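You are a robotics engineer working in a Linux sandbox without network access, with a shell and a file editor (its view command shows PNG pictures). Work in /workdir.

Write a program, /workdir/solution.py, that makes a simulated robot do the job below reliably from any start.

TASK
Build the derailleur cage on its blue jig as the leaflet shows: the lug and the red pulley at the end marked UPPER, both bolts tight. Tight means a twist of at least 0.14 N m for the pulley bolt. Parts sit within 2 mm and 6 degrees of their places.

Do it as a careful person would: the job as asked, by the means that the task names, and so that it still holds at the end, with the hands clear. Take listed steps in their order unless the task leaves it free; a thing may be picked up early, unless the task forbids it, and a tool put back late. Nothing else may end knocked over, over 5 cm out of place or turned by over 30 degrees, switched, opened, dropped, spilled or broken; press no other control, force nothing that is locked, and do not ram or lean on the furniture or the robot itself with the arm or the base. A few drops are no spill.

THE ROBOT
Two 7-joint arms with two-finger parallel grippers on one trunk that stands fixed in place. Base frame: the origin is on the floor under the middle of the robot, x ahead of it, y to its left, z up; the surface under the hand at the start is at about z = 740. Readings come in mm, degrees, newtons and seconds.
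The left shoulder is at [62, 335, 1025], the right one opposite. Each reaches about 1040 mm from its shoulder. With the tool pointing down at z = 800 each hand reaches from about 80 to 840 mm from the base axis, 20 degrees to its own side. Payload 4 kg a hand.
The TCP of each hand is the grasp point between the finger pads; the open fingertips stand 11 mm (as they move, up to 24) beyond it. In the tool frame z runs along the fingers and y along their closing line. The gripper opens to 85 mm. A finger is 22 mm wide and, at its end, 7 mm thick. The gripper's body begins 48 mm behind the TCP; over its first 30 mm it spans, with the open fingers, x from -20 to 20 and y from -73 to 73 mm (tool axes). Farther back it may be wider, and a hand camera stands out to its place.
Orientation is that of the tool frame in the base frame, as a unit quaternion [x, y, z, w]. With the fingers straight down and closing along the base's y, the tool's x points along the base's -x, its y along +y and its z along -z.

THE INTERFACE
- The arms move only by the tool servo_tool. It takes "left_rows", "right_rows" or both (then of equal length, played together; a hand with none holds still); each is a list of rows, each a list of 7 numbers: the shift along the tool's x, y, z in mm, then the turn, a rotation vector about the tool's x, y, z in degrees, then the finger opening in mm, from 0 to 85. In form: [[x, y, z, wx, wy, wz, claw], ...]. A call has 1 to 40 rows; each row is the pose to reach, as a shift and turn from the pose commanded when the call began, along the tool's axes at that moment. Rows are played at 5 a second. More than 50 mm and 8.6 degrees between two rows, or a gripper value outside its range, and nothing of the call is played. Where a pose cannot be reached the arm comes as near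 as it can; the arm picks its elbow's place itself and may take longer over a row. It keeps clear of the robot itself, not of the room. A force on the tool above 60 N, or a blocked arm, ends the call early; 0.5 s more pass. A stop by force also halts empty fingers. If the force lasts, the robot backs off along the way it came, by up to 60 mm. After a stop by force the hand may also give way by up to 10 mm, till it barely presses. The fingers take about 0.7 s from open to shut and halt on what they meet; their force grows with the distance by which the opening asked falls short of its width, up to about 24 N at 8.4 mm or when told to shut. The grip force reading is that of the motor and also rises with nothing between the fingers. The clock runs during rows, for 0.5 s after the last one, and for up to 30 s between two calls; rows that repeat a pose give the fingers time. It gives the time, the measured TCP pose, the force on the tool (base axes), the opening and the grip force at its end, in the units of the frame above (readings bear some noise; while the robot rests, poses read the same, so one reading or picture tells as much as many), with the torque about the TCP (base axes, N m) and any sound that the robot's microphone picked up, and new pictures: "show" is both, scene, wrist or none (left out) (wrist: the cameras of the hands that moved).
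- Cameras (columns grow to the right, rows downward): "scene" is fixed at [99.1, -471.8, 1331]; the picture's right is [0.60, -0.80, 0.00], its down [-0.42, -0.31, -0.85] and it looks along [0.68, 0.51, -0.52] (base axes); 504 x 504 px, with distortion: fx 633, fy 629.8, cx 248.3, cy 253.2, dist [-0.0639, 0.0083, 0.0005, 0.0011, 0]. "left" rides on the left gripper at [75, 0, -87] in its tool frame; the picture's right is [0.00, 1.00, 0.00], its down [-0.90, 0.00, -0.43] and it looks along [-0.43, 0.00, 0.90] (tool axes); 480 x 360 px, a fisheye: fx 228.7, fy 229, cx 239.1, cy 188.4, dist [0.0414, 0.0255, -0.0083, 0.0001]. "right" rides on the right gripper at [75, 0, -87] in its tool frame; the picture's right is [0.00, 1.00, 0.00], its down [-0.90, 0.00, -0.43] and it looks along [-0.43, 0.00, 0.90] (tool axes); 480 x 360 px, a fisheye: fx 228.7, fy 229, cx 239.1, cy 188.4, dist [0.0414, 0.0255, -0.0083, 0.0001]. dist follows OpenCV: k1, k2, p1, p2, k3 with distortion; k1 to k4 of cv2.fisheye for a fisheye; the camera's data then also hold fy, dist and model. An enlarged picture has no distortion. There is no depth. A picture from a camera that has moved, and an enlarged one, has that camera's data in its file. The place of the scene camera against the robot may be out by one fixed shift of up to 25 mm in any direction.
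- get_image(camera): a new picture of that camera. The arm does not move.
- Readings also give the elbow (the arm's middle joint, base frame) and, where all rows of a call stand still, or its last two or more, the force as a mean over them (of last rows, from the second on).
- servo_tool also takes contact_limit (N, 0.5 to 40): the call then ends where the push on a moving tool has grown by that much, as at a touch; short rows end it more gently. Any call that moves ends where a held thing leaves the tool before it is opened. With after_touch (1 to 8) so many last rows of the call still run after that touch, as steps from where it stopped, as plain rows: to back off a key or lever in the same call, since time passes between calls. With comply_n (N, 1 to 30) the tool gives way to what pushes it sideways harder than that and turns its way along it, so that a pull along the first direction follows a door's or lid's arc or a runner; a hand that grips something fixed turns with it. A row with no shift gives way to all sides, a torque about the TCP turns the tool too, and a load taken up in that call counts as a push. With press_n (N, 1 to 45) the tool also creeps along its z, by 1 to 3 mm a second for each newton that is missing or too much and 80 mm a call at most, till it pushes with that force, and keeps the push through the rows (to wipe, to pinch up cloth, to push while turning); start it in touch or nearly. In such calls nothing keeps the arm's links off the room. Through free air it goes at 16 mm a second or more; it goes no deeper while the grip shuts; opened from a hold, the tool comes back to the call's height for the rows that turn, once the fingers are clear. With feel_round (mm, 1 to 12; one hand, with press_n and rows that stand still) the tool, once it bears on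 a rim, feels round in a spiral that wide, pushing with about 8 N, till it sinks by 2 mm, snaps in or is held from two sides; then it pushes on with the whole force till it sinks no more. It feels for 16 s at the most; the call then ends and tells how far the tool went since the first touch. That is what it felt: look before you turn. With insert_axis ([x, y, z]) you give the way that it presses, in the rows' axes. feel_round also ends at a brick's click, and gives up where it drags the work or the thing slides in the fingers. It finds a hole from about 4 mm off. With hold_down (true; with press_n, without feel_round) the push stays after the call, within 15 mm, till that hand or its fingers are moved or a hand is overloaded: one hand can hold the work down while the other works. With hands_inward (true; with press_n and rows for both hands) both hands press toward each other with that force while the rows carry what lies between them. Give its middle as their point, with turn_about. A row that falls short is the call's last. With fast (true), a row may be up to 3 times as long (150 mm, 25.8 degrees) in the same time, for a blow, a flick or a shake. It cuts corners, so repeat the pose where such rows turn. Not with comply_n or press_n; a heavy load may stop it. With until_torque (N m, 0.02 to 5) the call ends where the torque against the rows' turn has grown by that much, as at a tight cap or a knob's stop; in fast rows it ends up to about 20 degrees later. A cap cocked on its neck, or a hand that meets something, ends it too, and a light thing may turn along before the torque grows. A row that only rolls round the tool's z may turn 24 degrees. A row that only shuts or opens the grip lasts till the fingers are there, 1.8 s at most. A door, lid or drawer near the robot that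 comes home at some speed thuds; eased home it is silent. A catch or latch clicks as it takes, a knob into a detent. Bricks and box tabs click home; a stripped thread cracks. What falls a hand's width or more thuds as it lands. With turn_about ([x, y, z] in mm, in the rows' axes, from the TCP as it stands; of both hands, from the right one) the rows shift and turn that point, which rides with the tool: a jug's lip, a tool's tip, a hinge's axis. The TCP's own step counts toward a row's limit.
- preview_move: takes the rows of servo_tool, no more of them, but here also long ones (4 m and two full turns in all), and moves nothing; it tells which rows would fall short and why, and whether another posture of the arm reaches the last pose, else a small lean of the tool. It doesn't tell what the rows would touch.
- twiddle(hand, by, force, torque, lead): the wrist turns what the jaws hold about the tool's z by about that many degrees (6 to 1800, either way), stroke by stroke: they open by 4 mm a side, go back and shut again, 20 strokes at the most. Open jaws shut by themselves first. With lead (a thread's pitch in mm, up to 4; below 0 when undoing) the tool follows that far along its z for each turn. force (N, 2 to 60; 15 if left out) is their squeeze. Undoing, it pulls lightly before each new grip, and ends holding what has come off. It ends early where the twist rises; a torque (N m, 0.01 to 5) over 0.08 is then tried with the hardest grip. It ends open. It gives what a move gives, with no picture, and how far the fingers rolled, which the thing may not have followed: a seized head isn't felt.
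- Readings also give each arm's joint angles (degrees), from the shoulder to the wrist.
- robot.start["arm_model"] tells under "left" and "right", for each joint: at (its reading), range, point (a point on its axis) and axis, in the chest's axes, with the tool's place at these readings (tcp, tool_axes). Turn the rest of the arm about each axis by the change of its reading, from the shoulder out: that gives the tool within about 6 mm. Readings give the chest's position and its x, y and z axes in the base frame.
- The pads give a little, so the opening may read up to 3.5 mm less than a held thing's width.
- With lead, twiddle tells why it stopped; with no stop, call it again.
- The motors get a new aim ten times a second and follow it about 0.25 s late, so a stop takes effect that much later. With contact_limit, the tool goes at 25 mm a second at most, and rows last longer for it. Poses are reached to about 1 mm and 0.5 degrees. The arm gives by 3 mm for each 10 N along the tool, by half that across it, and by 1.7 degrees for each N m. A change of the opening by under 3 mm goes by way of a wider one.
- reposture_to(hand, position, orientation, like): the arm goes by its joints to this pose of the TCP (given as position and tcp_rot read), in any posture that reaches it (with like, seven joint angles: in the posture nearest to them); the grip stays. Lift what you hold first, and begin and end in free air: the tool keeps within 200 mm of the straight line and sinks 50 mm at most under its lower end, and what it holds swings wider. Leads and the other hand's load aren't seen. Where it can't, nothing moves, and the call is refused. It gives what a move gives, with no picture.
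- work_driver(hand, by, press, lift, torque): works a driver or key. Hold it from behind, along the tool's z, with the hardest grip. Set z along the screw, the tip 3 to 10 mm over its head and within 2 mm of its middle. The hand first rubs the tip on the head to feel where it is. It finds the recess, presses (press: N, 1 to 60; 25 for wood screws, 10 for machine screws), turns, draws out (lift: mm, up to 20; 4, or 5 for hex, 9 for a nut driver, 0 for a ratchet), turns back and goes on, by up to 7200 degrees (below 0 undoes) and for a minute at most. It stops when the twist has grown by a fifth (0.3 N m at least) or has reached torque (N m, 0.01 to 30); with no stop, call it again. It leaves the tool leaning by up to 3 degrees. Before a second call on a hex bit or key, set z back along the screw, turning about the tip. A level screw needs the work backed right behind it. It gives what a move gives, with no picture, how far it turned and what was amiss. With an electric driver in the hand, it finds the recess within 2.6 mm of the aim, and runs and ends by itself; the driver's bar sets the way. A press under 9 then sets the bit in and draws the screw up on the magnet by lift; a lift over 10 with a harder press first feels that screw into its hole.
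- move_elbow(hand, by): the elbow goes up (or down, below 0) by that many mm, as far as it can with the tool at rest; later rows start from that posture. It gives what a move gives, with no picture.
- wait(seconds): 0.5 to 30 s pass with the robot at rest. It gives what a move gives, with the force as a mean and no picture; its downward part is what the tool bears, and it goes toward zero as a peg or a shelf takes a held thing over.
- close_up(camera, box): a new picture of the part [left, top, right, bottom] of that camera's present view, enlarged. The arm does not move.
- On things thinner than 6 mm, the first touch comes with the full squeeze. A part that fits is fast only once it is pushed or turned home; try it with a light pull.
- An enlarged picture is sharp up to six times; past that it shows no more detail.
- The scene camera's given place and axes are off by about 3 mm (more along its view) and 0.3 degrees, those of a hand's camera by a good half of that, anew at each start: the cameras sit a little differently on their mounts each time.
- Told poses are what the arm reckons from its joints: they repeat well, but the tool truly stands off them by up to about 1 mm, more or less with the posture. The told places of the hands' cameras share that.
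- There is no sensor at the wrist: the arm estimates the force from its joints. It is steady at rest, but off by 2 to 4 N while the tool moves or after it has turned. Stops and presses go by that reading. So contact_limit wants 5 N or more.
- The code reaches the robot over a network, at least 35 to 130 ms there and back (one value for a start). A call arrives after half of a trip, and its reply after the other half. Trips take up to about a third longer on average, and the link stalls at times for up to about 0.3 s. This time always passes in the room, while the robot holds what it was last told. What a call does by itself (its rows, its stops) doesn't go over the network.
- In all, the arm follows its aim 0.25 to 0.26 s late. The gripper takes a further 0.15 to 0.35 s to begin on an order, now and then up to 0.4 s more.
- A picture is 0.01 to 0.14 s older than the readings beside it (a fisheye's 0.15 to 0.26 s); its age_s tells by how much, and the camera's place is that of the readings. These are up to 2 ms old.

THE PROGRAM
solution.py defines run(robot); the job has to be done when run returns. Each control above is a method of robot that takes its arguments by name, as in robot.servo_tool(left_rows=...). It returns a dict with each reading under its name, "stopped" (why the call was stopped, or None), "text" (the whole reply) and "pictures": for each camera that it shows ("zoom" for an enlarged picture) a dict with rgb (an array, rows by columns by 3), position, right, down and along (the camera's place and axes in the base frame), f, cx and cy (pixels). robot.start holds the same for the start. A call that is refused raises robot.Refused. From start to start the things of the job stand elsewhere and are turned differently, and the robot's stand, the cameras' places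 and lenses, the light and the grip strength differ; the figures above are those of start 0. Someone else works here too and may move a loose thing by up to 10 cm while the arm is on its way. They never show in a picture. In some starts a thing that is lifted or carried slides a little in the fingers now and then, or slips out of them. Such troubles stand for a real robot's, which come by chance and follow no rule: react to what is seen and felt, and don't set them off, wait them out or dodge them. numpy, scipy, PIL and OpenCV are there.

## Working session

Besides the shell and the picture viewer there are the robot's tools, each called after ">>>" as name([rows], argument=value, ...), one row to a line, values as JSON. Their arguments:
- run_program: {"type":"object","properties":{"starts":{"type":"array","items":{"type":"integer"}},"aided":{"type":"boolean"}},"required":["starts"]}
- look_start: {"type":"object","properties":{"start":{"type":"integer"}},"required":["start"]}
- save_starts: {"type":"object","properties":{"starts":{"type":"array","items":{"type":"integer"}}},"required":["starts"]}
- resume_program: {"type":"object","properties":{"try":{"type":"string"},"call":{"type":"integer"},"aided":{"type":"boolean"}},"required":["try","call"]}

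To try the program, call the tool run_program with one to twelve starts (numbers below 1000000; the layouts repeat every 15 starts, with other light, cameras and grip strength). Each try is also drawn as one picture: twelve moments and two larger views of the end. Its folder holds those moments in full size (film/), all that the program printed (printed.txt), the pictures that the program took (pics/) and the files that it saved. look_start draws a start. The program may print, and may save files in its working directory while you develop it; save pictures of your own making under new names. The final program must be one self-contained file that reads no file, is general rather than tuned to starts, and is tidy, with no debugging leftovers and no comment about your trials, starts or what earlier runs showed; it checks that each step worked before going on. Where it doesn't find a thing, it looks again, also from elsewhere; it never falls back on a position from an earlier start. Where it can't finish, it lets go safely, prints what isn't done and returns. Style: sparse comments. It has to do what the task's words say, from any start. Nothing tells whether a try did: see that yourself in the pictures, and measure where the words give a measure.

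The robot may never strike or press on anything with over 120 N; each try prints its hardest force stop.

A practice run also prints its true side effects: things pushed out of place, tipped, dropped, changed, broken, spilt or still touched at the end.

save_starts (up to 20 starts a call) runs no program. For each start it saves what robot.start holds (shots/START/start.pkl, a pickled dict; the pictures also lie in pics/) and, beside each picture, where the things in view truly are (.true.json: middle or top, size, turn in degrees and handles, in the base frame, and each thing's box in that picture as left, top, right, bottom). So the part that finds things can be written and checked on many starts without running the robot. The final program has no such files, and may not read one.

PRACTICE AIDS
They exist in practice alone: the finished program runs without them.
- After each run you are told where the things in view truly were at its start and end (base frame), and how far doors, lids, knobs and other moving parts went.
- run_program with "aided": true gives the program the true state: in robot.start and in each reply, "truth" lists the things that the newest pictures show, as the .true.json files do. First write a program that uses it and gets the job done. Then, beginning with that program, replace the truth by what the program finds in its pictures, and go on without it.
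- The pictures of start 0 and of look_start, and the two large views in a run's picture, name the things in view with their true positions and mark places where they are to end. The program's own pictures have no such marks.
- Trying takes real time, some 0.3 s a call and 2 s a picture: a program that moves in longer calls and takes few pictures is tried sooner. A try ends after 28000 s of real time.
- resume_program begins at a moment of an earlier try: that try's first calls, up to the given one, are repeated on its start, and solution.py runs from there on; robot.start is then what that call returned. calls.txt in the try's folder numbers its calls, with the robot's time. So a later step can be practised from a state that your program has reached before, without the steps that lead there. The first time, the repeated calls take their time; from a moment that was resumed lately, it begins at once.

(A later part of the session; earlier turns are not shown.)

```bash
cd /workdir && sed -n 520,1060p solution.py
```

```text
    def view_of(self, picture):
        told = told_pose(picture)
        R = told.R @ CAMERA_MOUNT.R.T
        self.told_offset += .15 * ((told.p - self.pose.p) @ R - self.told_offset)
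        hand = Pose(told.p - R @ self.told_offset, R)
        return View(picture, hand @ self.lens.pose, hand, self.opening)

    def look(self):
        return self.view_of(self.robot.get_image(camera=self.name)['pictures'][self.name])

    def zoom(self, point, radius):
        local = self.pose.local(point)
        half = float(np.clip(radius / norm(local - self.lens.pose.p) * self.lens.f[0], 34, 130))
        middle = np.clip(self.lens.project(local), half, self.lens.size - half)
        box = np.round(np.r_[middle - half, middle + half]).tolist()
        return self.view_of(self.robot.close_up(camera=self.name, box=box)['pictures']['zoom'])

    def calibrate(self):
        """Finds how the camera sits on its mount from the outline of the open fingers."""
        grid = np.stack(np.meshgrid(*[np.arange(-6, 6.1, .5)] * 3), -1).reshape(-1, 3)
        sights, score = [], 0
        for side in (-1, 1):
            view = self.zoom(self.pose([0, 47 * side, -9]), 24)
            view.pose, view.hand = CAMERA_MOUNT, None
            grey = view.rgb.mean(2)
            edges = finger_edges(side)[::2]
            across = 3 * edge_pixels(view, edges)[1]
            pixels, soft = view.project(edges[:, :3] + grid[:, None]), smooth(np.log(grey + 10), 2.5)
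            score = score + np.clip(sample(soft, pixels + across) - sample(soft, pixels - across), -.1, .5).mean(1)
            sights.append((view, -smooth(grey, .8)))
        edges = np.vstack([finger_edges(-1), finger_edges(1)])
        fingers, share = fit_pose(sights, lambda eye: edges, Pose(grid[score.argmax()]),
                                  (3, 3, 3, .2, .2, .2), (.7, .4, .25, .25), 2.5)
        if share > .6:
            self.lens.pose, self.calibrated = fingers.inverse() @ CAMERA_MOUNT, True


# ---------------------------------------------------------------- shapes of the parts

POST_X, POST_TOP, POST_BORE = 46., 12.5, 2.21
PIN_X, PIN_TOP, JIG_SEAT, JIG_BASE = 11., 41.5, 34., 6.
JIG_HALF = (75., 35.)
TRAY_HALF, TRAY_TOP, TRAY_REST = (100., 80.), 8., 20.
BOLT_TIP, BOLT_LYING = -12., 78.5
HANDLE_GRIP = 90.
DRIVER_TIP = Pose(-HANDLE_GRIP * EZ)


def silhouette(contour, eye, low, high, chamfer):
    """The edges at which a chamfered slab with this contour ends, seen from the eye."""
    outward = contour[:, 6:]
    above = eye[2] - (low + high) / 2 + 1e-6
    slope = -((eye - contour[:, :3]) * outward).sum(1) / above
    steep = abs(slope) < 1
    edges = contour.copy()
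    edges[:, 2] = np.where(slope > 0, high - chamfer * steep, low + chamfer * steep)
    edges[:, :3] -= outward * chamfer * ~steep[:, None]
    edges[:, 6:] = unit(outward + slope[:, None] * EZ)
    return edges


def cylinder(eye, radius, low, high, chamfer, count=40, centre=(0, 0, 0)):
    edges = [silhouette(arc(centre, radius, count), eye, low, high, chamfer)]
    toward = unit(eye - centre)
    flank = int(norm(toward[:2]) * (high - low - 2 * chamfer) * count / (7 * radius))
    for side in (-1, 1) if flank > 1 else ():
        out = side * unit(np.cross(EZ, toward))
        foot = centre + radius * out
        edges.append(line(foot + (low + chamfer) * EZ, foot + (high - chamfer) * EZ, flank, out))
    return np.vstack(edges)


def bore(eye, centre, radius, half, chamfer, count):
    edges = silhouette(arc(centre, radius, count, hole=True), eye, -half, half, chamfer)
    way = eye - edges[:, :3]
    mouth = edges[:, :2] + way[:, :2] * (np.sign(eye[2]) * half - edges[:, 2:3]) / (way[:, 2:] + 1e-6)
    return edges[np.linalg.norm(mouth - vec(*centre)[:2], axis=1) < radius + chamfer + .01]


def both_sides(x0, x1, y, count, hole=False):
    return np.vstack([line((x0, side * y, 0), (x1, side * y, 0), count, (-side if hole else side) * EY)
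                      for side in (-1, 1)])


def shield_outline(eye):
    return np.vstack([cylinder(eye, 10, -.8, .8, .4, 60),
                      arc((0, 0, .8 * np.sign(eye[2])), 3.9, 16, hole=True)])


def bush_outline(eye):
    return np.vstack([cylinder(eye, 6, -2.5, 2.5, .45, 48), bore(eye, (0, 0, 0), 3.5, 2.5, .45, 20)])


def head_face(eye):
    return np.vstack([arc((0, 0, -.2), 3.85, 36), arc((0, 0, 0), 2.55, 24, hole=True)])


def head_outline(eye):
    return placed(head_face(eye), Pose(3 * EZ))


def shaft_outline(eye, length):
    out = level(heading(eye) + 90)
    return np.vstack([line(2.15 * way + 1.5 * EZ, 2.15 * way + length * EZ, length - 2, way) for way in (-out, out)])


def bit_outline(eye):
    return np.vstack([shaft_outline(eye, 14), arc((0, 0, 0), 2.1, 14, heading(eye) - 50, heading(eye) + 50)])


def handle_outline(eye):
    away = heading(eye) + 180
    flanks = [line(13 * level(yaw) - 17 * EZ, 13 * level(yaw) + 36 * EZ, 16, level(yaw)) for yaw in (away - 95, away + 95)]
    ends = [arc(z * EZ, 9, 8, *away + 180 * (eye[2] / z < 1) + vec(-55, 55)) for z in (-26, 45)]
    return np.vstack([*flanks, *ends, placed(shaft_outline(eye, 36)[::5], DRIVER_TIP)])


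def bolt_outline(eye):
    """The flank of the head mirrors the table, so its end faces count wherever they show."""
    facing = unit(eye)[2]
    shank = cylinder(eye, 2.45, BOLT_TIP, -2, .8, 24)
    way = eye - shank[:, :3]
    under_head = shank[:, :2] + way[:, :2] * (-2 - shank[:, 2:3]) / (way[:, 2:] + 1e-6)
    shank = shank[(shank[:, 2] < -3) & ((np.linalg.norm(under_head, axis=1) > 4.3) | (facing < 0))]
    if facing > .75:
        return np.vstack([shank, head_outline(eye)])
    if facing < -.5:
        return np.vstack([shank, arc((0, 0, -1.9), 4.05, 32, heading(eye) - 145, heading(eye) + 145)])
    return np.vstack([shank, cylinder(eye, 4.1, -2, 3, .35, 40)])


def pulley_outline(teeth, radius):
    tooth = [line((radius, -.7, 0), (radius, .7, 0), 2, EX)]
    for side in (-1, 1):
        tooth.append(line((radius - .8, 1.68 * side, 0), (radius - 3.2, 2.2 * side, 0), 2, unit((.22, side, 0))))
    root = level(180 / teeth)
    tooth.append(arc((radius - 2.2) * root, 4, 3, 150 + 180 / teeth, 210 + 180 / teeth, hole=True))
    contour = np.vstack([placed(np.vstack(tooth), Pose(R=rot(360 * k / teeth * EZ))) for k in range(teeth)])

    def outline(eye):
        return silhouette(contour, eye, -1.1, 1.1, .3)
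    return outline


def tube_outline(eye):
    return arc((0, 0, 0), 3.5, 30, hole=True)


def post_mouth(eye, centre=(0, 0, 0)):
    return arc(centre, POST_BORE, 30, hole=True)


OUTER_CONTOUR = np.vstack([both_sides(-28, 28, 10, 14), arc((-POST_X, 0, 0), 16, 30, 65, 295),
                           arc((POST_X, 0, 0), 16, 12, 10, 115), arc((62.8, -14.1, 0), 8, 12, -110, 30),
                           both_sides(21, 29, 2.6, 3, True), both_sides(-29, -21, 2.6, 3, True)])
INNER_CONTOUR = np.vstack([both_sides(-32, 32, 10, 14), arc((-POST_X, 0, 0), 13, 24, 70, 290),
                           arc((POST_X, 0, 0), 13, 24, -110, 110),
                           both_sides(8, 23, 2.6, 5, True), both_sides(-23, -8, 2.6, 5, True)])


def outer_outline(eye):
    edges = silhouette(OUTER_CONTOUR, eye, -1.5, 1.5, .35)
    mouths = [post_mouth(eye, (x, 0, POST_TOP)) for x in (-POST_X, POST_X) if unit(eye)[2] > .3]
    return np.vstack([edges, *mouths])


def inner_outline(eye):
    return np.vstack([silhouette(INNER_CONTOUR, eye, -1.5, 1.5, .35),
                      *(bore(eye, (side * POST_X, 0, 0), 3.6, 1.5, .35, 12) for side in (-1, 1))])


def slab_contour(half_length, half_width, count):
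    ends = placed(both_sides(8 - half_width, half_width - 8, half_length, count), Pose(R=rot(90 * EZ)))
    return np.vstack([both_sides(8 - half_length, half_length - 8, half_width, count), ends])


def jig_base_outline(eye):
    return silhouette(slab_contour(*JIG_HALF, 16), eye, 0, JIG_BASE, .5)


def tray_outline(eye):
    return silhouette(slab_contour(*TRAY_HALF, 20), eye, 0, TRAY_TOP, .5)


def jig_top_outline(eye):
    edges = []
    for side in (-1, 1):
        edges += [arc((side * POST_X, 0, JIG_SEAT), 11, 30), arc((side * PIN_X, 0, PIN_TOP), 1.65, 16),
                  cylinder(eye, 3, JIG_SEAT, PIN_TOP - 3, 0, 20, vec(side * PIN_X, 0, 0))]
    return np.vstack(edges)


class Solid:
    """A box, grown by a radius in its own x and y."""

    def __init__(self, pose, half, radius=0.):
        self.pose, self.half, self.radius = pose, vec(*half), radius

    def moved(self, pose):
        return Solid(pose @ self.pose, self.half, self.radius)

    def rim(self):
        ring = arc((0, 0, 0), self.radius, 24) if self.radius else both_sides(-self.half[0], *self.half[:2], 20)
        return self.pose(np.vstack([ring[:, :3] + side * self.half[2] * EZ for side in (-1, 1)]))

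    def distance(self, points):
        x, y, z = np.moveaxis(abs(self.pose.local(points)) - self.half, -1, 0)
        return corner_distance(corner_distance(x, y) - self.radius, z)


def corner_distance(a, b):
    return np.where((a > 0) & (b > 0), np.sqrt(a * a + b * b), np.maximum(a, b))


def disc(x, y, radius, low, high):
    return Solid(Pose((x, y, (low + high) / 2)), (0, 0, (high - low) / 2), radius)


def clearance(solids, points, enough=30.):
    """The distance from each point to the nearest solid, as far as it matters."""
    points = np.asarray(points, float)
    low, high = points.reshape(-1, 3).min(0), points.reshape(-1, 3).max(0)
    nearest = np.full(points.shape[:-1], enough)
    for solid in solids:
        if solid.distance((low + high) / 2) < norm(high - low) / 2 + enough:
            nearest = np.minimum(nearest, solid.distance(points))
    return nearest


def turned(period, step):
    return [rot(yaw * EZ) for yaw in np.arange(0, period - 1e-6, step)]


def tipped(tilts, step=30):
    return [rot(yaw * EZ) @ rot(tilt * EY) for tilt in tilts for yaw in range(0, 360, step)]


class Kind:
    """A sort of part. `under` is how far below its middle the fingertips may reach."""

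    def __init__(self, name, outline, solids, width, under, resting, leaning=(), teeth=0):
        self.name, self.outline, self.solids, self.teeth = name, outline, solids, teeth
        self.width, self.under, self.resting, self.leaning = width, under, resting, list(leaning)
        self.hull = np.vstack([solid.rim() for solid in solids])
        self.reach, self.foot = np.linalg.norm(self.hull, axis=1).max(), -self.hull[:, 2].min()
        self.is_large, self.is_plate = self.reach > 20, self.hull[:, 0].max() > 50
        self.contrast = 2. if self.is_plate else 3.5


def pulley(name, teeth, radius):
    resting = turned(360 / teeth, 60 / teeth)
    return Kind(name, pulley_outline(teeth, radius), [disc(0, 0, radius, -1.1, 1.1), disc(0, 0, 9, -2.5, 2.5)],
                2 * radius, 11, resting, [tip @ R for tip in tipped((18, 42), 60) for R in resting], teeth)


def plate_solids(boss):
    return [Solid(Pose(), (POST_X, 10, 1.5))] + [disc(x, 0, boss, -1.5, 1.5) for x in (-POST_X, POST_X)]


SHIELD = Kind('dust shield', shield_outline, [disc(0, 0, 10, -.85, .85)], 20, 4.3, [np.eye(3)],
              tipped((25, 45, 65)) + tipped((88,), 10))
BUSH = Kind('bush', bush_outline, [disc(0, 0, 6, -2.5, 2.5)], 12, 4, [np.eye(3)], tipped((40, 90)))
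BOLT = Kind('bolt', bolt_outline, [disc(0, 0, 4, -3, 3), disc(0, 0, 2, BOLT_TIP, -3)], 8, 7.3,
            [np.eye(3), rot(180 * EX)], tipped((25, 55, 125, 155)) + tipped((BOLT_LYING,), 12))
BOLT_CORE = Kind('bolt', lambda eye: bolt_outline(eye) * np.r_[.8, .8, np.ones(7)], BOLT.solids, 8, 8,
                 tipped((BOLT_LYING,), 12))
HEAD = Kind('bolt head', head_outline, BOLT.solids, 8, 1, [np.eye(3)])
DRIVER = Kind('driver', bit_outline, [disc(0, 0, 13.5, 64, 135.5), disc(0, 0, 2.5, 0, 64)], 26, 13, [np.eye(3)])
HANDLE = Kind('driver', handle_outline, [solid.moved(DRIVER_TIP) for solid in DRIVER.solids], 26, 50,
              tipped((90,), 4), tipped((80, 100), 4))
RED, PURPLE = pulley('red pulley', 11, 24.5), pulley('purple pulley', 13, 28.5)
OUTER = Kind('outer plate', outer_outline, plate_solids(16) + [disc(62.8, -14.1, 8, -1.5, 1.5)]
             + [disc(x, 0, 3, 1.5, POST_TOP) for x in (-POST_X, POST_X)], 20, 11, turned(360, 4),
             [R @ rot(turn) for turn in (35 * EX, -35 * EX, 20 * EY, -20 * EY) for R in turned(360, 4)])
INNER = Kind('inner plate', inner_outline, plate_solids(13), 20, 9, turned(180, 4),
             [R @ rot(turn) for turn in (35 * EX, 20 * EY) for R in turned(360, 4)])


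class Part:
    def __init__(self, kind, pose):
        self.kind, self.pose = kind, pose

    @property
    def solids(self):
        return [solid.moved(self.pose) for solid in self.kind.solids]

    @property
    def bottom(self):
        return self.pose(self.kind.hull)[:, 2].min()

    @property
    def top(self):
        return self.pose(self.kind.hull)[:, 2].max()


# ---------------------------------------------------------------- the jig, the trays and what stands around

TABLE = 740.
DRIVER_TUBE, TUBE_TOP, TUBE_DEPTH = (70., -48.), 53.5, 45.
JIG = [Solid(Pose(), (17, 7.5, JIG_SEAT)), *(disc(x, 0, 11, 0, JIG_SEAT) for x in (-POST_X, POST_X))]
PARTS_TRAY = [*(disc(-72, y, 5.6, 0, TRAY_REST) for y in (-57, -19, 19, 57)),
              *(disc(-38, y, 5, 0, TRAY_REST) for y in (-40, 40)),
              *(disc(10, y, 9, 0, TRAY_REST) for y in (-38, 40)),
              *(disc(68, y, 4, 0, 23) for y in (15, 55)), disc(*DRIVER_TUBE, 10, 0, TUBE_TOP)]
PLATE_TRAY = [Solid(Pose((x, y, 0)), (half, 3.8, TRAY_REST)) for x, half in ((-50, 20), (45, 15.5)) for y in (-27, 27)]


class Trouble(Exception):
    """A setback that another attempt may overcome."""


class Stuck(Exception):
    """The job cannot go on."""


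def cool_patches(view, centre, half, excess, known=()):
    """Outlines of the large areas that are bluer than the wood, each with whether it is darker too."""
    top, held = view.from_above(centre, half, 2.)
    if held.mean() < .05:
        return []
    rgb = smooth(top.rgb, .8) + 10
    coolness = np.log(rgb[..., 2] / rgb[..., 0])
    mask = held & (coolness > np.percentile(coolness[held], 25) + excess)
    mask &= (rgb[..., 0] < 255) | (rgb[..., 2] > 230)
    wood = np.median(rgb[..., 0][held & ~mask])
    mask &= clearance(known, top.on_plane(np.dstack(np.indices(mask.shape)[::-1]), centre[2])) > 8
    filled = np.zeros(mask.shape, np.uint8)
    cv2.drawContours(filled, outer_contours(mask), -1, 1, -1)
    patches, neck = [], np.ones((15, 15), np.uint8)
    for core in outer_contours(cv2.erode(filled, neck)):
        inside = cv2.dilate(cv2.drawContours(np.zeros_like(filled), [core], -1, 1, -1), neck) > 0
        patches.append((top.on_plane(outer_contours(inside)[0][:, 0], centre[2])[:, :2].astype(np.float32),
                        np.median(rgb[..., 0][inside]) < .7 * wood))
    return patches


def rectangle(patch):
    middle, sides, yaw = cv2.minAreaRect(patch)
    return Pose((*middle, TABLE), rot((yaw + 90 * (sides[1] > sides[0])) * EZ)), vec(max(sides), min(sides)) / 2


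def slabs(views, centre, window, half, excesses):
    """Rough poses of the rectangles of that size."""
    found = []
    for view in views:
        for excess in excesses:
            for patch, _ in cool_patches(view, centre, window, excess):
                pose, size = rectangle(patch)
                found.append((norm(size - half), pose))
    poses = []
    for error, pose in sorted(found, key=lambda entry: entry[0]):
        if error < 11 and all(gap(pose.p, other.p) > 30 for other in poses):
            poses.append(pose)
    return poses


def fit_slab(views, outline, pose):
    return fit_pose(colour_sights(views), outline, pose, (9, 9, .01, .01, .01, 5), (6, 4, 2, 1.2), 8.)[0]


def brightness(views, points):
    values = [sample(view.rgb, view.project(points))[view.shows(points)] for view in views]
    return float(np.vstack([*values, np.zeros((1, 3))]).mean())


def labelled_end_first(views, base):
    """The jig's frame: seen from the side of the labels, UPPER (x) is on the left."""
    labels = np.array([(x * side, y, JIG_BASE) for side in (-1, 1) for x in range(32, 62, 2) for y in range(19, 29)])
    frames = [base, base @ Pose(R=rot(180 * EZ))]
    return max(frames, key=lambda frame: brightness(views, frame(labels)))


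def neighbour_solids(patch, dark, toward):
    """A long edge that faces the work is the foot of a standing card; another dark patch is a tray of tall things."""
    hull = cv2.approxPolyDP(cv2.convexHull(patch), 4, True)[:, 0]
    corners = np.c_[hull, np.full(len(hull), TABLE)]
    a, b = max(zip(corners, np.roll(corners, -1, 0)), key=lambda edge: np.cross(edge[1] - toward, edge[0] - toward)[2])
    if norm(b - a) > 250:
        frame = Pose((a + b) / 2, rot(heading(b - a) * EZ) @ rot(-20 * EX))
        return [Solid(frame @ Pose((0, 75, 140)), (norm(b - a) / 2 + 8, 75, 146))]
    pose, half = rectangle(patch)
    return [Solid(pose, (*half, 120))] if dark else []


class Bench:
    """What is known to stand where."""

    def __init__(self, jig, plate_tray, parts_tray, views):
        self.jig, self.plate_tray, self.parts_tray = jig, plate_tray, parts_tray
        self.loose, self.fitted, self.neighbours, self.failed_poses = [], {}, [], []
        self.place_fixtures()
        own = np.array([slab.pose.p + 10 * EZ for slab in self.slabs])
        for view in views:
            for patch, dark in cool_patches(view, jig.p + 100 * EX, vec(250, 480), .25, self.slabs):
                self.neighbours += [s for s in neighbour_solids(patch, dark, jig.p) if s.distance(own).min() > 70]
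        self.place_fixtures()

    def place_fixtures(self):
        jig, trays = self.jig, (self.plate_tray, self.parts_tray)
        self.slabs = [Solid(jig, (*JIG_HALF, JIG_BASE))] + [Solid(tray, (*TRAY_HALF, TRAY_TOP)) for tray in trays]
        self.fixed = self.slabs + self.neighbours + [Solid(Pose(jig.p - 50 * EZ), (2000, 2000, 50))]
        for frame, solids in zip((jig, *trays), (JIG, PLATE_TRAY, PARTS_TRAY)):
            self.fixed += [solid.moved(frame) for solid in solids]
        self.tube_mouth = self.parts_tray((*DRIVER_TUBE, TUBE_TOP))
        self.driver = Part(DRIVER, Pose(self.tube_mouth - TUBE_DEPTH * EZ)).solids
        self.screws = [disc(*(slab.half[:2] - 7.5) * (x, y), 4, 0, slab.half[2] + 2).moved(slab.pose)
                       for slab in self.slabs for x in (-1, 1) for y in (-1, 1)]

    def solids(self, loose=True, without=None):
        parts = [*self.fitted.values(), *(self.loose if loose else [])]
        return self.fixed + self.driver + [solid for part in parts if part is not without for solid in part.solids]

    def seated(self, kind, end):
        return next(part for step, part in self.fitted.items() if (step.kind, step.end) == (kind, end))

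    def seat(self, step):
        return self.jig @ Pose((step.end * POST_X, 0, JIG_SEAT + 1.5 + step.seat))

    def missing(self, kind):
        return sum(step.kind is kind and step not in self.fitted for step in STEPS) + (kind is HANDLE)

    def holds_one_at(self, kind, point):
        return any(part.kind is kind and gap(part.pose.p, point) < 7 for part in self.fitted.values())

    def covers(self, part):
        """Whether another part lies over this one."""
        lids = [solid for other in (*self.fitted.values(), *self.loose) if other is not part for solid in other.solids
                if solid.half[2] < 3 and solid.pose.p[2] > part.pose.p[2]]
        return clearance(lids, part.pose(part.kind.hull) + np.arange(2, 45)[:, None, None] * EZ).min() < -.55

    def free_spot(self):
        spots = [self.jig((x, y, 0)) for y in (150, 110) for x in (0, -45, 45)]
        others = [solid for part in self.loose for solid in part.solids]
        return max(spots, key=lambda spot: clearance(others, spot, 80.))

    def floor_at(self, point):
        return TABLE + max([0.] + [slab.half[2] for slab in self.slabs if slab.distance(at_height(point, TABLE)) < 0])


def recognise_bench(views):
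    for pose in slabs(views, vec(640, 0, TABLE + JIG_BASE), vec(300, 550), JIG_HALF, (1., 1.15, 1.3)):
        jig = labelled_end_first(views, fit_slab(views, jig_base_outline, pose))
        rough = slabs(views, jig.p + TRAY_TOP * EZ, vec(250, 400), TRAY_HALF, (.3, .45))
        trays = [fit_slab(views, tray_outline, tray) for tray in rough if gap(tray.p, jig.p) < 260]
        if len(trays) == 2:
            trays = [Pose(tray.p, rot(wrap(tray.yaw, 180) * EZ)) for tray in trays]
            return Bench(jig, *sorted(trays, key=lambda tray: -jig.local(tray.p)[0]), views)
    return None


# ---------------------------------------------------------------- finding the parts

SEARCH_LEVEL, LIKELY, SURE = TABLE + 16, .52, .65


def upright(kind, R):
    """Of the attitudes that look alike, the one with the part's axis up."""
    return R @ rot(180 * EX) if R[2, 2] < 0 and kind not in (BOLT, BOLT_CORE, OUTER, HANDLE) else R


def levelled(R):
    return rot(heading(R[:, 0] + np.cross(R[:, 1], EZ)) * EZ)


def fit_part(views, kind, pose, spread):
    pixel = 1 / min(view.scale(pose.p) for view in views)
    reaches = np.maximum((1.2, .7, .4, .25), pixel * vec(4, 3, 2, 2))
    return fit_pose(colour_sights(views), kind.outline, pose, spread, reaches)[0]


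def agreement(views, kind, pose, span=.6):
    return float(np.mean([slide_search(view, kind.outline, [pose], span, kind.contrast)[0][0] for view in views]))


def settled(bench, kind, pose):
    """Puts a measured pose down on the surface next to it."""
    hull = pose(kind.hull)
    lowest = hull[hull[:, 2].argmin()]
    rise = min((height - lowest[2] for height in (TABLE, bench.floor_at(lowest), bench.floor_at(pose.p),
                                                  TABLE + TRAY_REST)), key=abs)
    return pose.shifted(rise * EZ) if -3 < rise < 6 else pose


def stable(bench, kind, pose):
    """Whether something bears the part; a tilted one needs that on both sides."""
    hull = pose(np.vstack([kind.hull, kind.hull * (.5, .5, 1)]))
    borne = hull[clearance(bench.solids(loose=False), hull) < 2.5]
    if len(borne) == 0 or not 7 < tilt_of(pose.axis) < 75:
        return len(borne) > 0
    return np.ptp(borne[:, 2]) > 5 and borne[:, 2].min() < TABLE + TRAY_TOP + 2


def matches(views, kind, poses, span):
    """Scores and places at which each of these poses fits both pictures best."""
    found = []
    for (score, pose), (other_score, other) in zip(*(slide_search(view, kind.outline, poses, span, kind.contrast)
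                                                     for view in views)):
        point, miss = crossing([view.pose.p for view in views], [pose.p, other.p])
        found.append((score + other_score - .2 * max(miss - .7, 0), Pose(point, pose.R)))
    return found


def triangulate(bench, views, kind, guess, span):
    """How well the part fits two pictures, and its pose."""
    attitudes = kind.resting + kind.leaning
    if kind.is_plate:
        attitudes = [rot((guess.yaw + turn) * EZ) @ R for R in attitudes if abs(R[1, 0]) < 1e-6
                     for turn in np.arange(-6, 7)]
    elif kind is HANDLE:
        attitudes = [rot((heading(guess.axis) + turn) * EZ) @ R for R in tipped((80, 90, 100), 360)
                     for turn in np.arange(-6, 7)]
    guesses = matches(views, kind, [Pose(guess.p, R) for R in attitudes], span)
    fits = []
    for flat in (True, False):
        ranked = sorted((guess for guess in guesses if (abs(guess[1].axis[2]) > .999) == flat), key=lambda g: -g[0])
        for _, guess in ranked[:2 if flat else 3]:
            pose = fit_part(views, kind, guess, (3, 3, 3, *[.01 if flat else 15] * 2, 5))
            lying = kind in (BOLT, BOLT_CORE) and 67 < tilt_of(pose.axis) < 100
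            pose.R = tipping(pose, BOLT_LYING) @ pose.R if lying else upright(kind, pose.R)
            if flat or 7 < tilt_of(pose.axis) < 173:
                seen, pose = pose, settled(bench, kind, pose)
                score = agreement(views, kind, seen) - .04 * (not flat) - .03 * max(norm(pose.p - seen.p) - 1.5, 0)
                faint = lying or kind is BOLT and pose.axis[2] < -.99
                fits.append((score + (.16 * faint if stable(bench, kind, pose) else -.15), pose))
    if kind is BOLT and bench.floor_at(guess.p) == TABLE:
        fits.append(triangulate(bench, [view.by_hue() for view in views], BOLT_CORE, guess, max(span, 6)))
    return best_of(fits)


def central(views, point):
    return min(views, key=lambda view: abs(view.project(point) - view.size / 2).max())


def scanned(views, kind, attitudes):
    pitch, least = (kind.reach / 45, .22) if kind.is_large else (.45, .4)
    hits = [hit for view in views
            for hit in sightings(view, kind.outline, attitudes, SEARCH_LEVEL, pitch, kind.contrast, least)]
    return sorted(hits, key=lambda hit: -hit[0])[:12 if kind.is_large else 40]


def small_hints(spots, kind):
```

```bash
cd /workdir && sed -n 1060,1560p solution.py
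```

```text
def small_hints(spots, kind):
    """Spots of about the part's size, and the ends of larger ones, where it may touch something else."""
    hints = []
    for spot in spots:
        pose, (long, short) = rectangle(spot)
        spare = long - kind.width / 2
        if -.15 * kind.width - 1 < spare < 12 and short > .12 * kind.width:
            for shift in (0, -spare, spare) if spare > 2.5 else (0,):
                place = at_height(pose(shift * EX), SEARCH_LEVEL)
                hints.append((short / long - abs(spare) / 3, Pose(place - kind.solids[0].half[2] * EZ)))
    return hints


def paired(bench, eyes, hints):
    """Where hints from two stations meet, the likeliest first."""
    places = []
    for score, pose in hints[0]:
        for other_score, other in hints[1]:
            if gap(pose.p, other.p) < 25:
                place, miss = crossing(eyes, [pose.p, other.p])
                if miss < 2.5 and -8 < place[2] - bench.floor_at(place) < 55:
                    places.append((score + other_score - .1 * miss, Pose(place, pose.R)))
    return [pose for _, pose in sorted(places, key=lambda entry: -entry[0])]


def rounds_of_hints(stations, spots, kind):
    """The quick hints from each station first, then the thorough ones."""
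    if kind.is_large:
        for attitudes in (kind.resting, kind.leaning):
            yield [scanned(views[:1], kind, attitudes) for views in stations]
    else:
        yield [small_hints(seen, kind) for seen in spots]
        yield [scanned(views[1:], kind, kind.resting[:1]) for views in stations]


def rounds_of_guesses(bench, stations, spots, kind, known):
    """Rough poses and the score that they need: first those in the open, last those on or under a known solid."""
    def in_the_open(guess):
        return clearance(known, guess.p + np.outer(np.arange(-3, 12), EZ)).min() > .5

    def off_centre(guess):
        return not in_the_open(guess) and all(gap(guess.p, solid.pose.p) > 7 for solid in known if solid.radius)

    rounds = []
    for hints in rounds_of_hints(stations, spots, kind):
        rounds.append(paired(bench, [views[0].pose.p for views in stations], hints))
        yield filter(in_the_open, rounds[-1]), LIKELY
    for guesses in rounds if kind in (SHIELD, BUSH) else ():
        yield filter(off_centre, guesses), LIKELY + .04


def candidates(bench, stations, spots, kind, known, tried):
    """Yields scores and parts, keeping out of the known solids and off the places that were tried."""
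    for guesses, least in rounds_of_guesses(bench, stations, spots, kind, known):
        enough = len(tried) + 12
        for guess in guesses:
            if (len(tried) == enough or any(gap(guess.p, place) < 3 for place in tried)
                    or clearance(bench.fixed, guess.p) < -6 or bench.holds_one_at(kind, guess.p)):
                continue
            tried.append(guess.p)
            views = [views[0] if kind.is_large else central(views[1:], guess.p) for views in stations]
            score, pose = triangulate(bench, views, kind, guess, 3 + kind.reach / 20)
            room = min(clearance(bench.fixed, pose.p), clearance(known, pose.p) + 1.2 * (kind is SHIELD))
            if score > least and room > 0 and not bench.holds_one_at(kind, pose.p):
                yield score, Part(kind, pose)


def inventory(bench, stations, kinds, mistaken):
    """The loose parts in the pictures from two stations: of each a wide picture, then enlarged ones.

    Any small ring looks much like a bolt on its head, so the other kinds take precedence over bolts."""
    spots = [[spot for view in views[1:] for spot in bright_spots(view, SEARCH_LEVEL)] for views in stations]
    others = [*bench.fitted.values(), *(part for part in bench.loose if part.kind not in (*kinds, BOLT))]
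    known = bench.screws + [solid for part in others for solid in part.solids]
    found = []
    for kind in kinds:
        wrong, wanted = [part.pose.p for part in mistaken if part.kind is kind], bench.missing(kind)
        twice_wrong = [place for place in wrong if sum(gap(place, other) < 3 for other in wrong) > 1]
        for score, part in candidates(bench, stations, spots, kind, known, twice_wrong):
            found.append((score + .2 * kind.is_large - .16 * (kind is BOLT), part))
            if score > SURE:
                known += part.solids
                wanted -= 1
            if wanted == 0:
                break
    parts = []
    for _, part in sorted(found, key=lambda entry: -entry[0]):
        apart = all(clearance(other.solids, at_height(part.pose.p, other.pose.p[2])) > 0 for other in parts)
        if apart and sum(other.kind is part.kind for other in parts) < bench.missing(part.kind):
            parts.append(part)
    return parts


# ---------------------------------------------------------------- choosing grips and routes

UPPER_ARM, FOREARM, WRIST, FULL_REACH = 420., 315., 309.5, 727.
LEANS, OFFSETS = (-35, -30, -25, -20, -10, 0, 5, 10, 15, 20, 25, 30, 40, 50, 58), (0, -4, 4, -7.5, 7.5, -9.2, 9.2)
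HOVER = 30.


def strain(arm, pose):
    """How awkward a pose is for the arm with its elbow up; infinite where it is out of reach."""
    way = pose.p - WRIST * pose.axis - arm.shoulder
    reach = norm(way)
    if not 300 < reach < FULL_REACH:
        return np.inf
    dip = np.degrees(np.arccos((reach ** 2 + FOREARM ** 2 - UPPER_ARM ** 2) / (2 * reach * FOREARM)))
    wrist = (rot(heading(way) * EZ) @ rot((tilt_of(way / reach) + dip) * EY)).T @ pose.R
    roll, bend, twist = abs(heading(wrist[:, 2])), tilt_of(wrist[:, 2]), abs(heading(wrist[2]))
    if roll > 135 or not 13 < bend < 112 or twist > 148 or abs(arm.yaw_of(pose.R)) > 170:
        return np.inf
    excesses = ((reach - 600) / 400, (reach - 705) / 25, (25 - bend) / 10, (roll - 70) / 60, (twist - 115) / 30,
                (-arm.side * heading(way) - 48) / 8)
    return twist / 300 + np.maximum(excesses, 0).sum()


def within_reach(arm, pose):
    way = pose.p - WRIST * pose.axis - arm.shoulder
    excess = norm(way[:2]) - np.sqrt(max((FULL_REACH - 1) ** 2 - way[2] ** 2, 0))
    return pose.shifted(-max(excess, 0) * level(heading(way)))


def grid(*axes):
    return np.stack(np.meshgrid(*axes), -1).reshape(-1, len(axes)).astype(float)


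def mirrored(points):
    return np.vstack([points, points * np.r_[1, -1, np.ones(points.shape[1] - 2)]])


def tip_points(opening, width):
    across = np.linspace(-11, 11, 7)
    return mirrored(np.vstack([grid(across, width / 2 + 1.5, tip_length(width)),
                               grid(across, opening / 2 + vec(2, 7), tip_length(opening))]))


@lru_cache(None)
def hand_points(opening):
    """Rows of a point on the hand behind the fingertips and the room that it wants."""
    half, tip = opening / 2, tip_length(opening)
    fingers = [grid(across, half + out, tip - back, 1.5 + back / 6) for back in (5.5, 10, 16, 26)
               for across, out in (((-11, 11), vec(2, 7)), ((-7, 0, 7), 10 + back / 4))]
    return mirrored(np.vstack([
        *fingers, grid((-16, 16), (half + 5, half + 24), tip - 40, 8), grid((-20, 20), (25, half + 36), -36, 12),
        grid((-21, 21), (12, 36, half / 2 + 52), -58, 14), grid((50, 78, 105), (0, 24), (-74, -102, -130), 14),
        grid((-38, 0, 38), (15, 44), (-85, -120, -170, -230, -300), 14), grid(-65, (0, 28), (-110, -150), 14),
        grid(85, (15, 45), (-160, -210), 14)]))


def freedom(solids, poses, points):
    """The least share of its wanted room that a point has in any of these poses."""
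    return (clearance(solids, [pose(points[:, :3]) for pose in poses]) / points[:, 3]).min()


def crowding(share):
    return 6 * max(1 - share, 0) ** 2 if share > .3 else np.inf


def hidden(solids, hand, point):
    camera = hand @ CAMERA_MOUNT
    across, down, _ = unit(camera.local(point))
    sight = point + np.outer(np.arange(8, 130, 6), unit(camera.p - point))
    return abs(across) > .7 or not -.6 < down < .42 or clearance(solids, sight).min() < 2.5


def way_out(grasp):
    """Upward, as far as the open fingers allow."""
    return unit(EZ - grasp.R[2, 1] * grasp.R[:, 1])


def release_opening(kind):
    """Fingers that let go of a bush open past the shield under it, so as not to pinch that."""
    return (SHIELD if kind is BUSH else kind).width + 5


def cheapest(options, surcharge):
    """The least total of (cost, option) pairs, working out surcharges only while they can still win."""
    best = np.inf, None
    for cost, option in sorted(options, key=lambda entry: entry[0]):
        if cost >= best[0]:
            break
        extra, result = surcharge(*option)
        if cost + extra < best[0]:
            best = cost + extra, result
    return best


Plan = namedtuple('Plan', 'arm grasp drop opening shallow')


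def plan_transfer(bench, arms, part, frames, target, yaws, under):
    """The cheapest grip that takes one of the frames on the part to upright at the target, and its cost.

    The fingers close along the frame's y. `yaws` gives for each frame the yaws that it may end at."""
    kind = part.kind
    solids, least = bench.solids(without=part), -.3 * kind.solids[0].half[2]
    at_part, at_target = ([s for s in solids if s.distance(p) < 260] for p in (part.pose.p, target))

    def grip(lean, offset):
        sin, cos = level(lean)[1::-1]
        depth = min((under - 11 * abs(sin) - offset * sin) / cos, 8 if kind.is_large else 5)
        bite = depth - 7 * abs(sin) * (kind.teeth > 0)
        return Pose(-tool_axes(0, lean) @ (offset, 0, tip_length(kind.width) - depth), tool_axes(0, lean)), bite

    def weakness(bite):
        return min(max(2.5 - bite, 0) ** 1.7, 1.9 if kind is SHIELD else 6) + .026 * max(6 - bite, 0) ** 2

    def tightness(near, pose, opening):
        tips = clearance(near, pose(tip_points(opening, kind.width)) + 2.2 * EZ).min() / 2.4
        room = min(tips, freedom(near, [pose, pose.shifted(HOVER * way_out(pose))], hand_points(opening)))
        return crowding(room) + sum(norm(old.p - pose.p) < 20 and norm(old.R - pose.R) < .3 for old in bench.failed_poses)

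    @lru_cache(None)
    def drop(arm, lean, offset, ends):
        poses = [Pose(target, rot(yaw * EZ)) @ grips[lean, offset][0] for yaw in ends]
        return cheapest([(strain(arm, pose.shifted(HOVER * EZ)), [pose]) for pose in poses],
                        lambda pose: (tightness(at_target, pose, release_opening(kind)), pose))

    def pick(arm, lean, offset, frame, ends, opening):
        cost, end = drop(arm, lean, offset, ends)
        if end is None:
            return cost, None
        grasp, bite = Pose(part.pose.p, frame) @ grips[lean, offset][0], grips[lean, offset][1]
        backs = np.arange(0, bite - least, .3)
        tips = grasp(tip_points(opening, kind.width)) - backs[:, None, None] * grasp.axis
        free = backs[clearance(at_part, tips, 3.).min(1) > .2]
        if len(free) == 0:
            return np.inf, None
        grasp, bite = grasp.shifted(-free[0] * grasp.axis), bite - free[0]
        cost += tightness(at_part, grasp, opening) + 2 * hidden(at_part, grasp.shifted(HOVER * EZ), part.pose.p)
        between = np.maximum(grasp(grid((-11, 11), 0, tip_length(kind.width))), (-np.inf, -np.inf, part.pose.p[2] + 2))
        cost += 3 * (clearance(at_part, between).min() < 0)
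        shallow = free[0] > 0 and bite < 1.5
        # The flat ends of the fingers ride over a thin part on the floor; only their lower corners get hold of it.
        if shallow and kind is SHIELD:
            cost += 4 * (offset * grasp.R[2, 0] > -1.5) + 2 * (abs(offset) < 9) + 2 * (abs(grasp.R[2, 0]) > .45)
        return cost + weakness(bite) - weakness(bite + free[0]), Plan(arm, grasp, end, opening, shallow)

    grips = {(lean, offset): grip(lean, offset) for lean in LEANS for offset in OFFSETS[:1 if kind.teeth else None]}
    options = []
    for arm, (frame, ends), lean in product(arms, zip(frames, yaws), LEANS):
        hover = (Pose(part.pose.p, frame) @ grips[lean, 0][0]).shifted(HOVER * EZ)
        slant = tilt_of(-hover.axis)
        cost = strain(arm, hover) if slant < 63 else np.inf
        cost += abs(lean - 12) / 40 + max(slant - 25, 0) / 40 + 2 * abs(hover.R[2, 1]) + .4 * arm.parked
        cost += min(norm(hover.R - arm.aim.R) + gap(hover.p, arm.aim.p) / 100, .7)
        for offset, spare in product(OFFSETS, (8, 4)):
            bite = grips.get((lean, offset), (None, least))[1]
            if bite > least:
                options.append((cost + (offset / 10) ** 2 + weakness(bite) + .6 * (spare < 8),
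                                (arm, lean, offset, frame, ends, kind.width + spare)))
    return cheapest(options, pick)


def grip_yaws(kind):
    if kind.is_plate:
        return 0, 180
    return tuple(np.arange(90, 450, 180 / kind.teeth if kind.teeth else 15))


def plan_fitting(bench, arms, part, seat):
    kind, yaws = part.kind, grip_yaws(part.kind)
    if kind is INNER:
        yaws = sorted(yaws, key=lambda yaw: abs(wrap(part.pose.yaw + yaw - seat.yaw)))
    ends = [tuple(seat.yaw + vec(*([yaw] if kind is OUTER else yaws))) for yaw in yaws]
    under = kind.under + 4.7 * (kind is BOLT and tilt_of(part.pose.axis) > 45)
    return plan_transfer(bench, arms, part, [part.pose.R @ rot(yaw * EZ) for yaw in yaws], seat.p, ends, under)


def plan_laying(bench, arms, part):
    """Takes an awkward part to a free spot, where it falls flat; a bolt crosswise."""
    kind, tilt = part.kind, tilt_of(part.pose.axis)
    frames = [levelled(part.pose.R) @ rot(yaw * EZ) for yaw in grip_yaws(kind)]
    if kind is BOLT and tilt > 150:
        frames = [frame @ rot(turn * EY) for frame in frames for turn in (58, -58)]
    elif not kind.is_plate and tilt > 10:
        turn = 0 if kind in (BOLT, HANDLE) else max(tilt - 35, 0)
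        frames = [rot(heading(part.pose.axis) * EZ) @ rot(turn * EY) @ rot(yaw * EZ) for yaw in (0, 180)]
    ends = [(-85, 85) if kind is BOLT else (-90, -45, 0, 45, 90)] * len(frames)
    height = part.pose.p[2] - part.bottom + 7
    return plan_transfer(bench, arms, part, frames, bench.free_spot() + height * EZ, ends, height - .3)


def plan_dragging(bench, arms, part):
    """An arm, a pose that sets its shut fingertips on the part, and the shift that draws that into the open."""
    solids, body = bench.solids(without=part), part.kind.solids[0]

    def room(points, floor):
        walls = [solid for solid in solids if solid.rim()[:, 2].max() > floor + 2]
        return clearance(walls, np.maximum(points, (-np.inf, -np.inf, floor + 2)), 20.).min()

    def surcharge(arm, pose, shift):
        poses = [pose.shifted(t * shift) for t in (0, .2, .5, 1)] + [pose.shifted(shift + HOVER * EZ)]
        tips = room(np.vstack([pose(tip_points(0, 0)) for pose in poses]), part.bottom) / 3
        return crowding(min(tips, freedom(solids, poses, hand_points(0)))), (arm, pose, shift)

    hull, ways, options = part.pose(part.kind.hull), [], []
    for yaw, length in product(part.pose.yaw + np.arange(0, 360, 30), (25, 45, 70)):
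        shift = length * level(yaw)
        floor = min(bench.floor_at(part.pose.p + shift), part.bottom)
        rooms = [room(hull + t * shift, part.bottom) for t in np.linspace(0, 1, 8)]
        if min(rooms) > min(rooms[0], 0) - 1:
            ways.append((length / 50 - room(hull + shift + (floor - part.bottom) * EZ, floor) / 4, shift))
    spots = [part.pose(share * (body.half[0] + body.radius) * level(yaw) + body.half[2] * EZ)
             for share in (.1, .6) for yaw in range(0, 360, 180 if part.kind.is_plate else 90)]
    for arm, yaw, lean, spot in product(arms, range(-150, 151, 30), (-30, 15, 35, 55), spots):
        R = tool_axes(yaw, lean)
        pose = Pose(spot + 5 * EZ - R @ (-6 * np.sign(lean), 0, tip_length(0) - 5), R)
        cost = strain(arm, pose.shifted(HOVER * EZ)) + abs(lean) / 50 + gap(spot, part.pose.p) / 20
        options += [(cost + extra + strain(arm, pose.shifted(shift + HOVER * EZ)), (arm, pose, shift))
                    for extra, shift in sorted(ways, key=lambda way: way[0])[:6] if cost < np.inf]
    return cheapest(options, surcharge)[1]


def overhead(arm, point):
    return within_reach(arm, Pose(point + (tip_length(0) + HOVER) * EZ, tool_axes(heading(point - arm.shoulder))))


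def side_look(bench, arm, hover, point, sideways=0):
    """A second pose, near the hover pose, from which the camera sees the point."""
    yaw, solids = arm.yaw_of(hover.R), bench.solids()
    options = []
    for rank, turn in enumerate((90, -90, 180, 0) if sideways else (180, 130, -130, 90, -90, 0)):
        for rise in (25, 70):
            pose = within_reach(arm, hover.shifted(rise * EZ + (sideways or 55) * level(yaw + turn)))
            options.append((strain(arm, pose) + .3 * rank + rise / 50 - gap(pose.p, hover.p) / 20, [pose]))

    def surcharge(pose):
        room = min(freedom(solids, [pose], hand_points(30.)), clearance(solids, pose(tip_points(30, 0))).min() / 12)
        return crowding(room) + 10 * hidden(solids, pose, point + 2 * EZ), pose
    return cheapest(options, surcharge)[1] or within_reach(arm, hover.shifted(70 * EZ))


def route(bench, arm, goal, opening, load):
    """Up, across at the lowest clear height, and down."""
    hand, solids = hand_points(round(opening)), bench.solids()
    outer = np.vstack([tip_points(opening, 0), *load])
    points = np.vstack([hand, np.c_[outer, np.full(len(outer), 2.)]])
    far = gap(arm.aim.p, goal.p) > 90
    wide = np.c_[points[:, :3], np.maximum(points[:, 3], 14 if far else 5)]
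    options = []
    for rise, back in product(np.arange(0, 280, 20), (0, 50)):
        height = max(arm.aim.p[2], goal.p[2], (TABLE + 85) * far) + rise
        corners = [Pose(at_height(end.p - back * unit(end.p - arm.shoulder), height), end.R) for end in (arm.aim, goal)]
        poses = [within_reach(arm, pose) for pose in arm.path(corners + [goal], 12)]
        across = [pose for pose in poses if pose.p[2] > height - .1]
        share = min(freedom(solids, poses, points), freedom(solids, across, wide))
        options.append((share, [within_reach(arm, pose) for pose in arm.path(corners + [goal], 30)[:-1]] + [goal]))
        if share > min(1., freedom(solids, [arm.aim, goal], points)) - .1:
            break
    return best_of(options)[1]


# ---------------------------------------------------------------- moving about and looking around

FREE_AIR = TABLE + 200
STATIONS = (((-130, 70), (-20, -60)), ((-70, 15), (-70, -125)), ((0, 60), (-140, -90)), ((-50, 70), (-90, -80)),
            ((-140, 20), (-10, -70)))


class Cell:
    """The robot at its bench."""

    def __init__(self, robot):
        self.arms = [Arm(robot, name) for name in ('left', 'right')]
        self.bench = self.plan = None
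        self.last_seen, self.mistaken, self.moved_aside = {}, [], set()
        self.stations, self.stowing_yaw = cycle(STATIONS), 0.

    def other(self, arm):
        return self.arms[arm is self.arms[0]]

    def nearest_arm(self, point, bias):
        """The bias favours the arm that is at work already."""
        return min(self.arms, key=lambda arm: gap(arm.shoulder, point) + bias * arm.parked)

    def travel(self, arm, goal, claw=None, alone=True):
        if alone:
            self.park(self.other(arm))
        if arm.twisted and not arm.held and gap(arm.aim.p, goal.p) > 90 and goal.p[2] < FREE_AIR:
            self.travel(arm, overhead(arm, at_height((3 * arm.aim.p + arm.shoulder) / 4, FREE_AIR)), alone=False)
        claw = arm.claw if claw is None else claw
        load = [arm.held.pose(arm.held.kind.hull[::3])] if arm.held else []
        poses = route(self.bench, arm, goal, max(claw, arm.opening), load)
        arm.parked = False
        if claw > arm.claw + 12 and arm.aim.p[2] < TABLE + 110:
            arm.move(*poses[:len(poses) // 2 + 1])
            poses = poses[len(poses) // 2:]
        arrived = arm.move(*poses, claw=claw, settle=2)
        if arm.held:
            check_hold(self, arm)
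        if not arrived and not arm.move(goal, settle=2, contact_limit=12):
            if arm.reply['stopped']:
                arm.move(within_reach(arm, arm.aim.shifted(50 * EZ)), step=5, contact_limit=15)
            raise Trouble(f'the {arm.name} hand did not get where it was sent')
        if arm.twisted and not arm.held and goal.p[2] >= FREE_AIR:
            arm.untwist()

    def park(self, arm):
        if not arm.parked:
            self.travel(arm, Pose((400, self.bench.jig.p[1] - 45 + 435 * arm.side, 1010), tool_axes(0)), alone=False)
            arm.parked = True

    def find_bench(self):
        for arm in self.arms:
            arm.calibrate()
        for x, y, lean in ((520, 200, 30), (560, 150, 22), (480, 260, 28)):
            views = []
            for arm in self.arms:
                arm.move(Pose((x, y * arm.side, 1010), tool_axes(0, lean)), settle=2)
                if arm.twisted:
                    arm.untwist()
                if not arm.calibrated:
                    arm.calibrate()
                views.append(arm.look())
            self.bench = recognise_bench(views)
            if self.bench:
                return
        raise Trouble('the jig and its trays are not in sight')

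    def survey(self, centre, kinds):
        """Looks from two stations for parts of these kinds around a place."""
        bench, centre = self.bench, at_height(centre, TABLE + 10)
        arm = self.nearest_arm(centre, 40)
        small = not all(kind.is_large for kind in kinds)
        stations = []
        for x, y in next(self.stations):
            eye = centre + (max(x, 390 - centre[0]), y * arm.side, 290)
            poses = [within_reach(arm, Pose(eye - R @ CAMERA_MOUNT.p, R))
                     for R in (tool_axes(0, lean) for lean in (25, 15, 5))]
            self.travel(arm, min(poses, key=lambda pose: max(strain(arm, pose), 2)), WIDE_OPEN)
            tiles = grid((-115, 0, 115), (-115, 0, 115), 0) if small else []
            stations.append([arm.zoom(centre, 170 if small else 140)] + [arm.zoom(centre + tile, 75) for tile in tiles])
        bench.loose = [part for part in bench.loose if part.kind not in kinds or gap(part.pose.p, centre) > 200]
        for part in inventory(bench, stations, kinds, self.mistaken):
            bench.loose = [old for old in bench.loose if gap(old.pose.p, part.pose.p) > 5] + [part]
        return [views[0] for views in stations]

    def take_stock(self):
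        bench = self.bench
        views = self.survey(bench.plate_tray.p, [INNER, OUTER])
        bench.plate_tray = fit_slab(views, tray_outline, bench.plate_tray)
        views = self.survey(bench.parts_tray((30, 15, 0)), [PURPLE, RED, SHIELD, BUSH, BOLT])
        bench.parts_tray = fit_slab(views, tray_outline, bench.parts_tray)
        bench.place_fixtures()

    def find(self, kind):
        """The loose parts of a kind; where none is known, it looks until it has one."""
        bench = self.bench
        home = bench.plate_tray if kind.is_plate else bench.parts_tray
        places = [self.last_seen.get(kind, home((60, 15, 0))), bench.jig((0, -50, 0)), bench.jig((0, 110, 0)),
                  home((60, 15, 0)), home((-130, 30, 0)), home((0, 130 * np.sign(home.p[1] - bench.jig.p[1]), 0)),
                  2 * bench.jig.p - home.p]
        for count, place in enumerate(places[:1] + 2 * places):
            if any(part.kind is kind for part in bench.loose):
                break
            if count > len(places):
                self.mistaken = []
            self.survey(place, [kind])
        return [part for part in bench.loose if part.kind is kind]

    def inspect(self, arm, hover, kind, guess, claw, sideways=0):
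        """The part's pose, seen from beside the hover pose and from there; None where it is not there."""
        views = []
        for pose in (side_look(self.bench, arm, hover, guess.p, sideways), hover):
            self.travel(arm, pose, claw)
            views.append(arm.zoom(guess.p, kind.reach + 12))
        score, pose = triangulate(self.bench, views, kind, guess, 7)
        return pose if score > LIKELY - .07 else None

    def measure(self, arm, outline, guess, radius, spots=((0, 0, 0),), floor=5.):
        """The pose of something level, from enlarged pictures of some spots on it."""
        views = [arm.zoom(guess(spot), radius) for spot in spots]
        shifts = [slide_search(view, outline, [guess], 5, floor)[0] for view in views]
        pose = guess.shifted(np.mean([found.p - guess.p for _, found in shifts], 0))
        pose, share = fit_pose(colour_sights(views), outline, pose, (3, 3, .01, .01, .01, 2), (1.6, 1., .5, .3, .25))
        return pose if best_of(shifts)[0] > .3 + floor / 50 else None


# ---------------------------------------------------------------- fitting one part

# Heights above the middle of the outer plate: where the part sits, first bears on a rim, and is let go.
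# Set down `aside` of its place, it bears on something at the height `touch`.
Step = namedtuple('Step', 'kind end seat rim release aside touch', defaults=(0, 0))
UPPER, LOWER = 1, -1
STEPS = [Step(OUTER, 0, 0, 7.5, 0, 4.5, 7.5),
         *(Step(SHIELD, end, 2.35, 13.35, 6.5) for end in (UPPER, LOWER)),
         *(Step(BUSH, end, 5.7, 15, 7.6) for end in (UPPER, LOWER)),
         *(Step(kind, end, 5.7, 10.7, 5.2, 6, 15) for kind, end in ((RED, UPPER), (PURPLE, LOWER))),
         *(Step(SHIELD, end, 9, 13.35, 10.6, 3.5, 13.35) for end in (UPPER, LOWER)),
         Step(INNER, 0, 11.4, 14, 10.6, 4.5, 14),
         *(Step(BOLT, end, 20.5, 25.2, 20.3, -7 * end, 24.9) for end in (UPPER, LOWER))]


def describe(step):
    return step.kind.name + {UPPER: ' at UPPER', LOWER: ' at LOWER', 0: ''}[step.end]


def spiral(pitch, yaw):
    """The middle twice, then two rings around it."""
    rings = [(1, (0, 180, 60, 240, 120, 300)), (1.9, (0, 180, 30, 210, 330, 150, 60, 240, 300, 120, 90, 270))]
```

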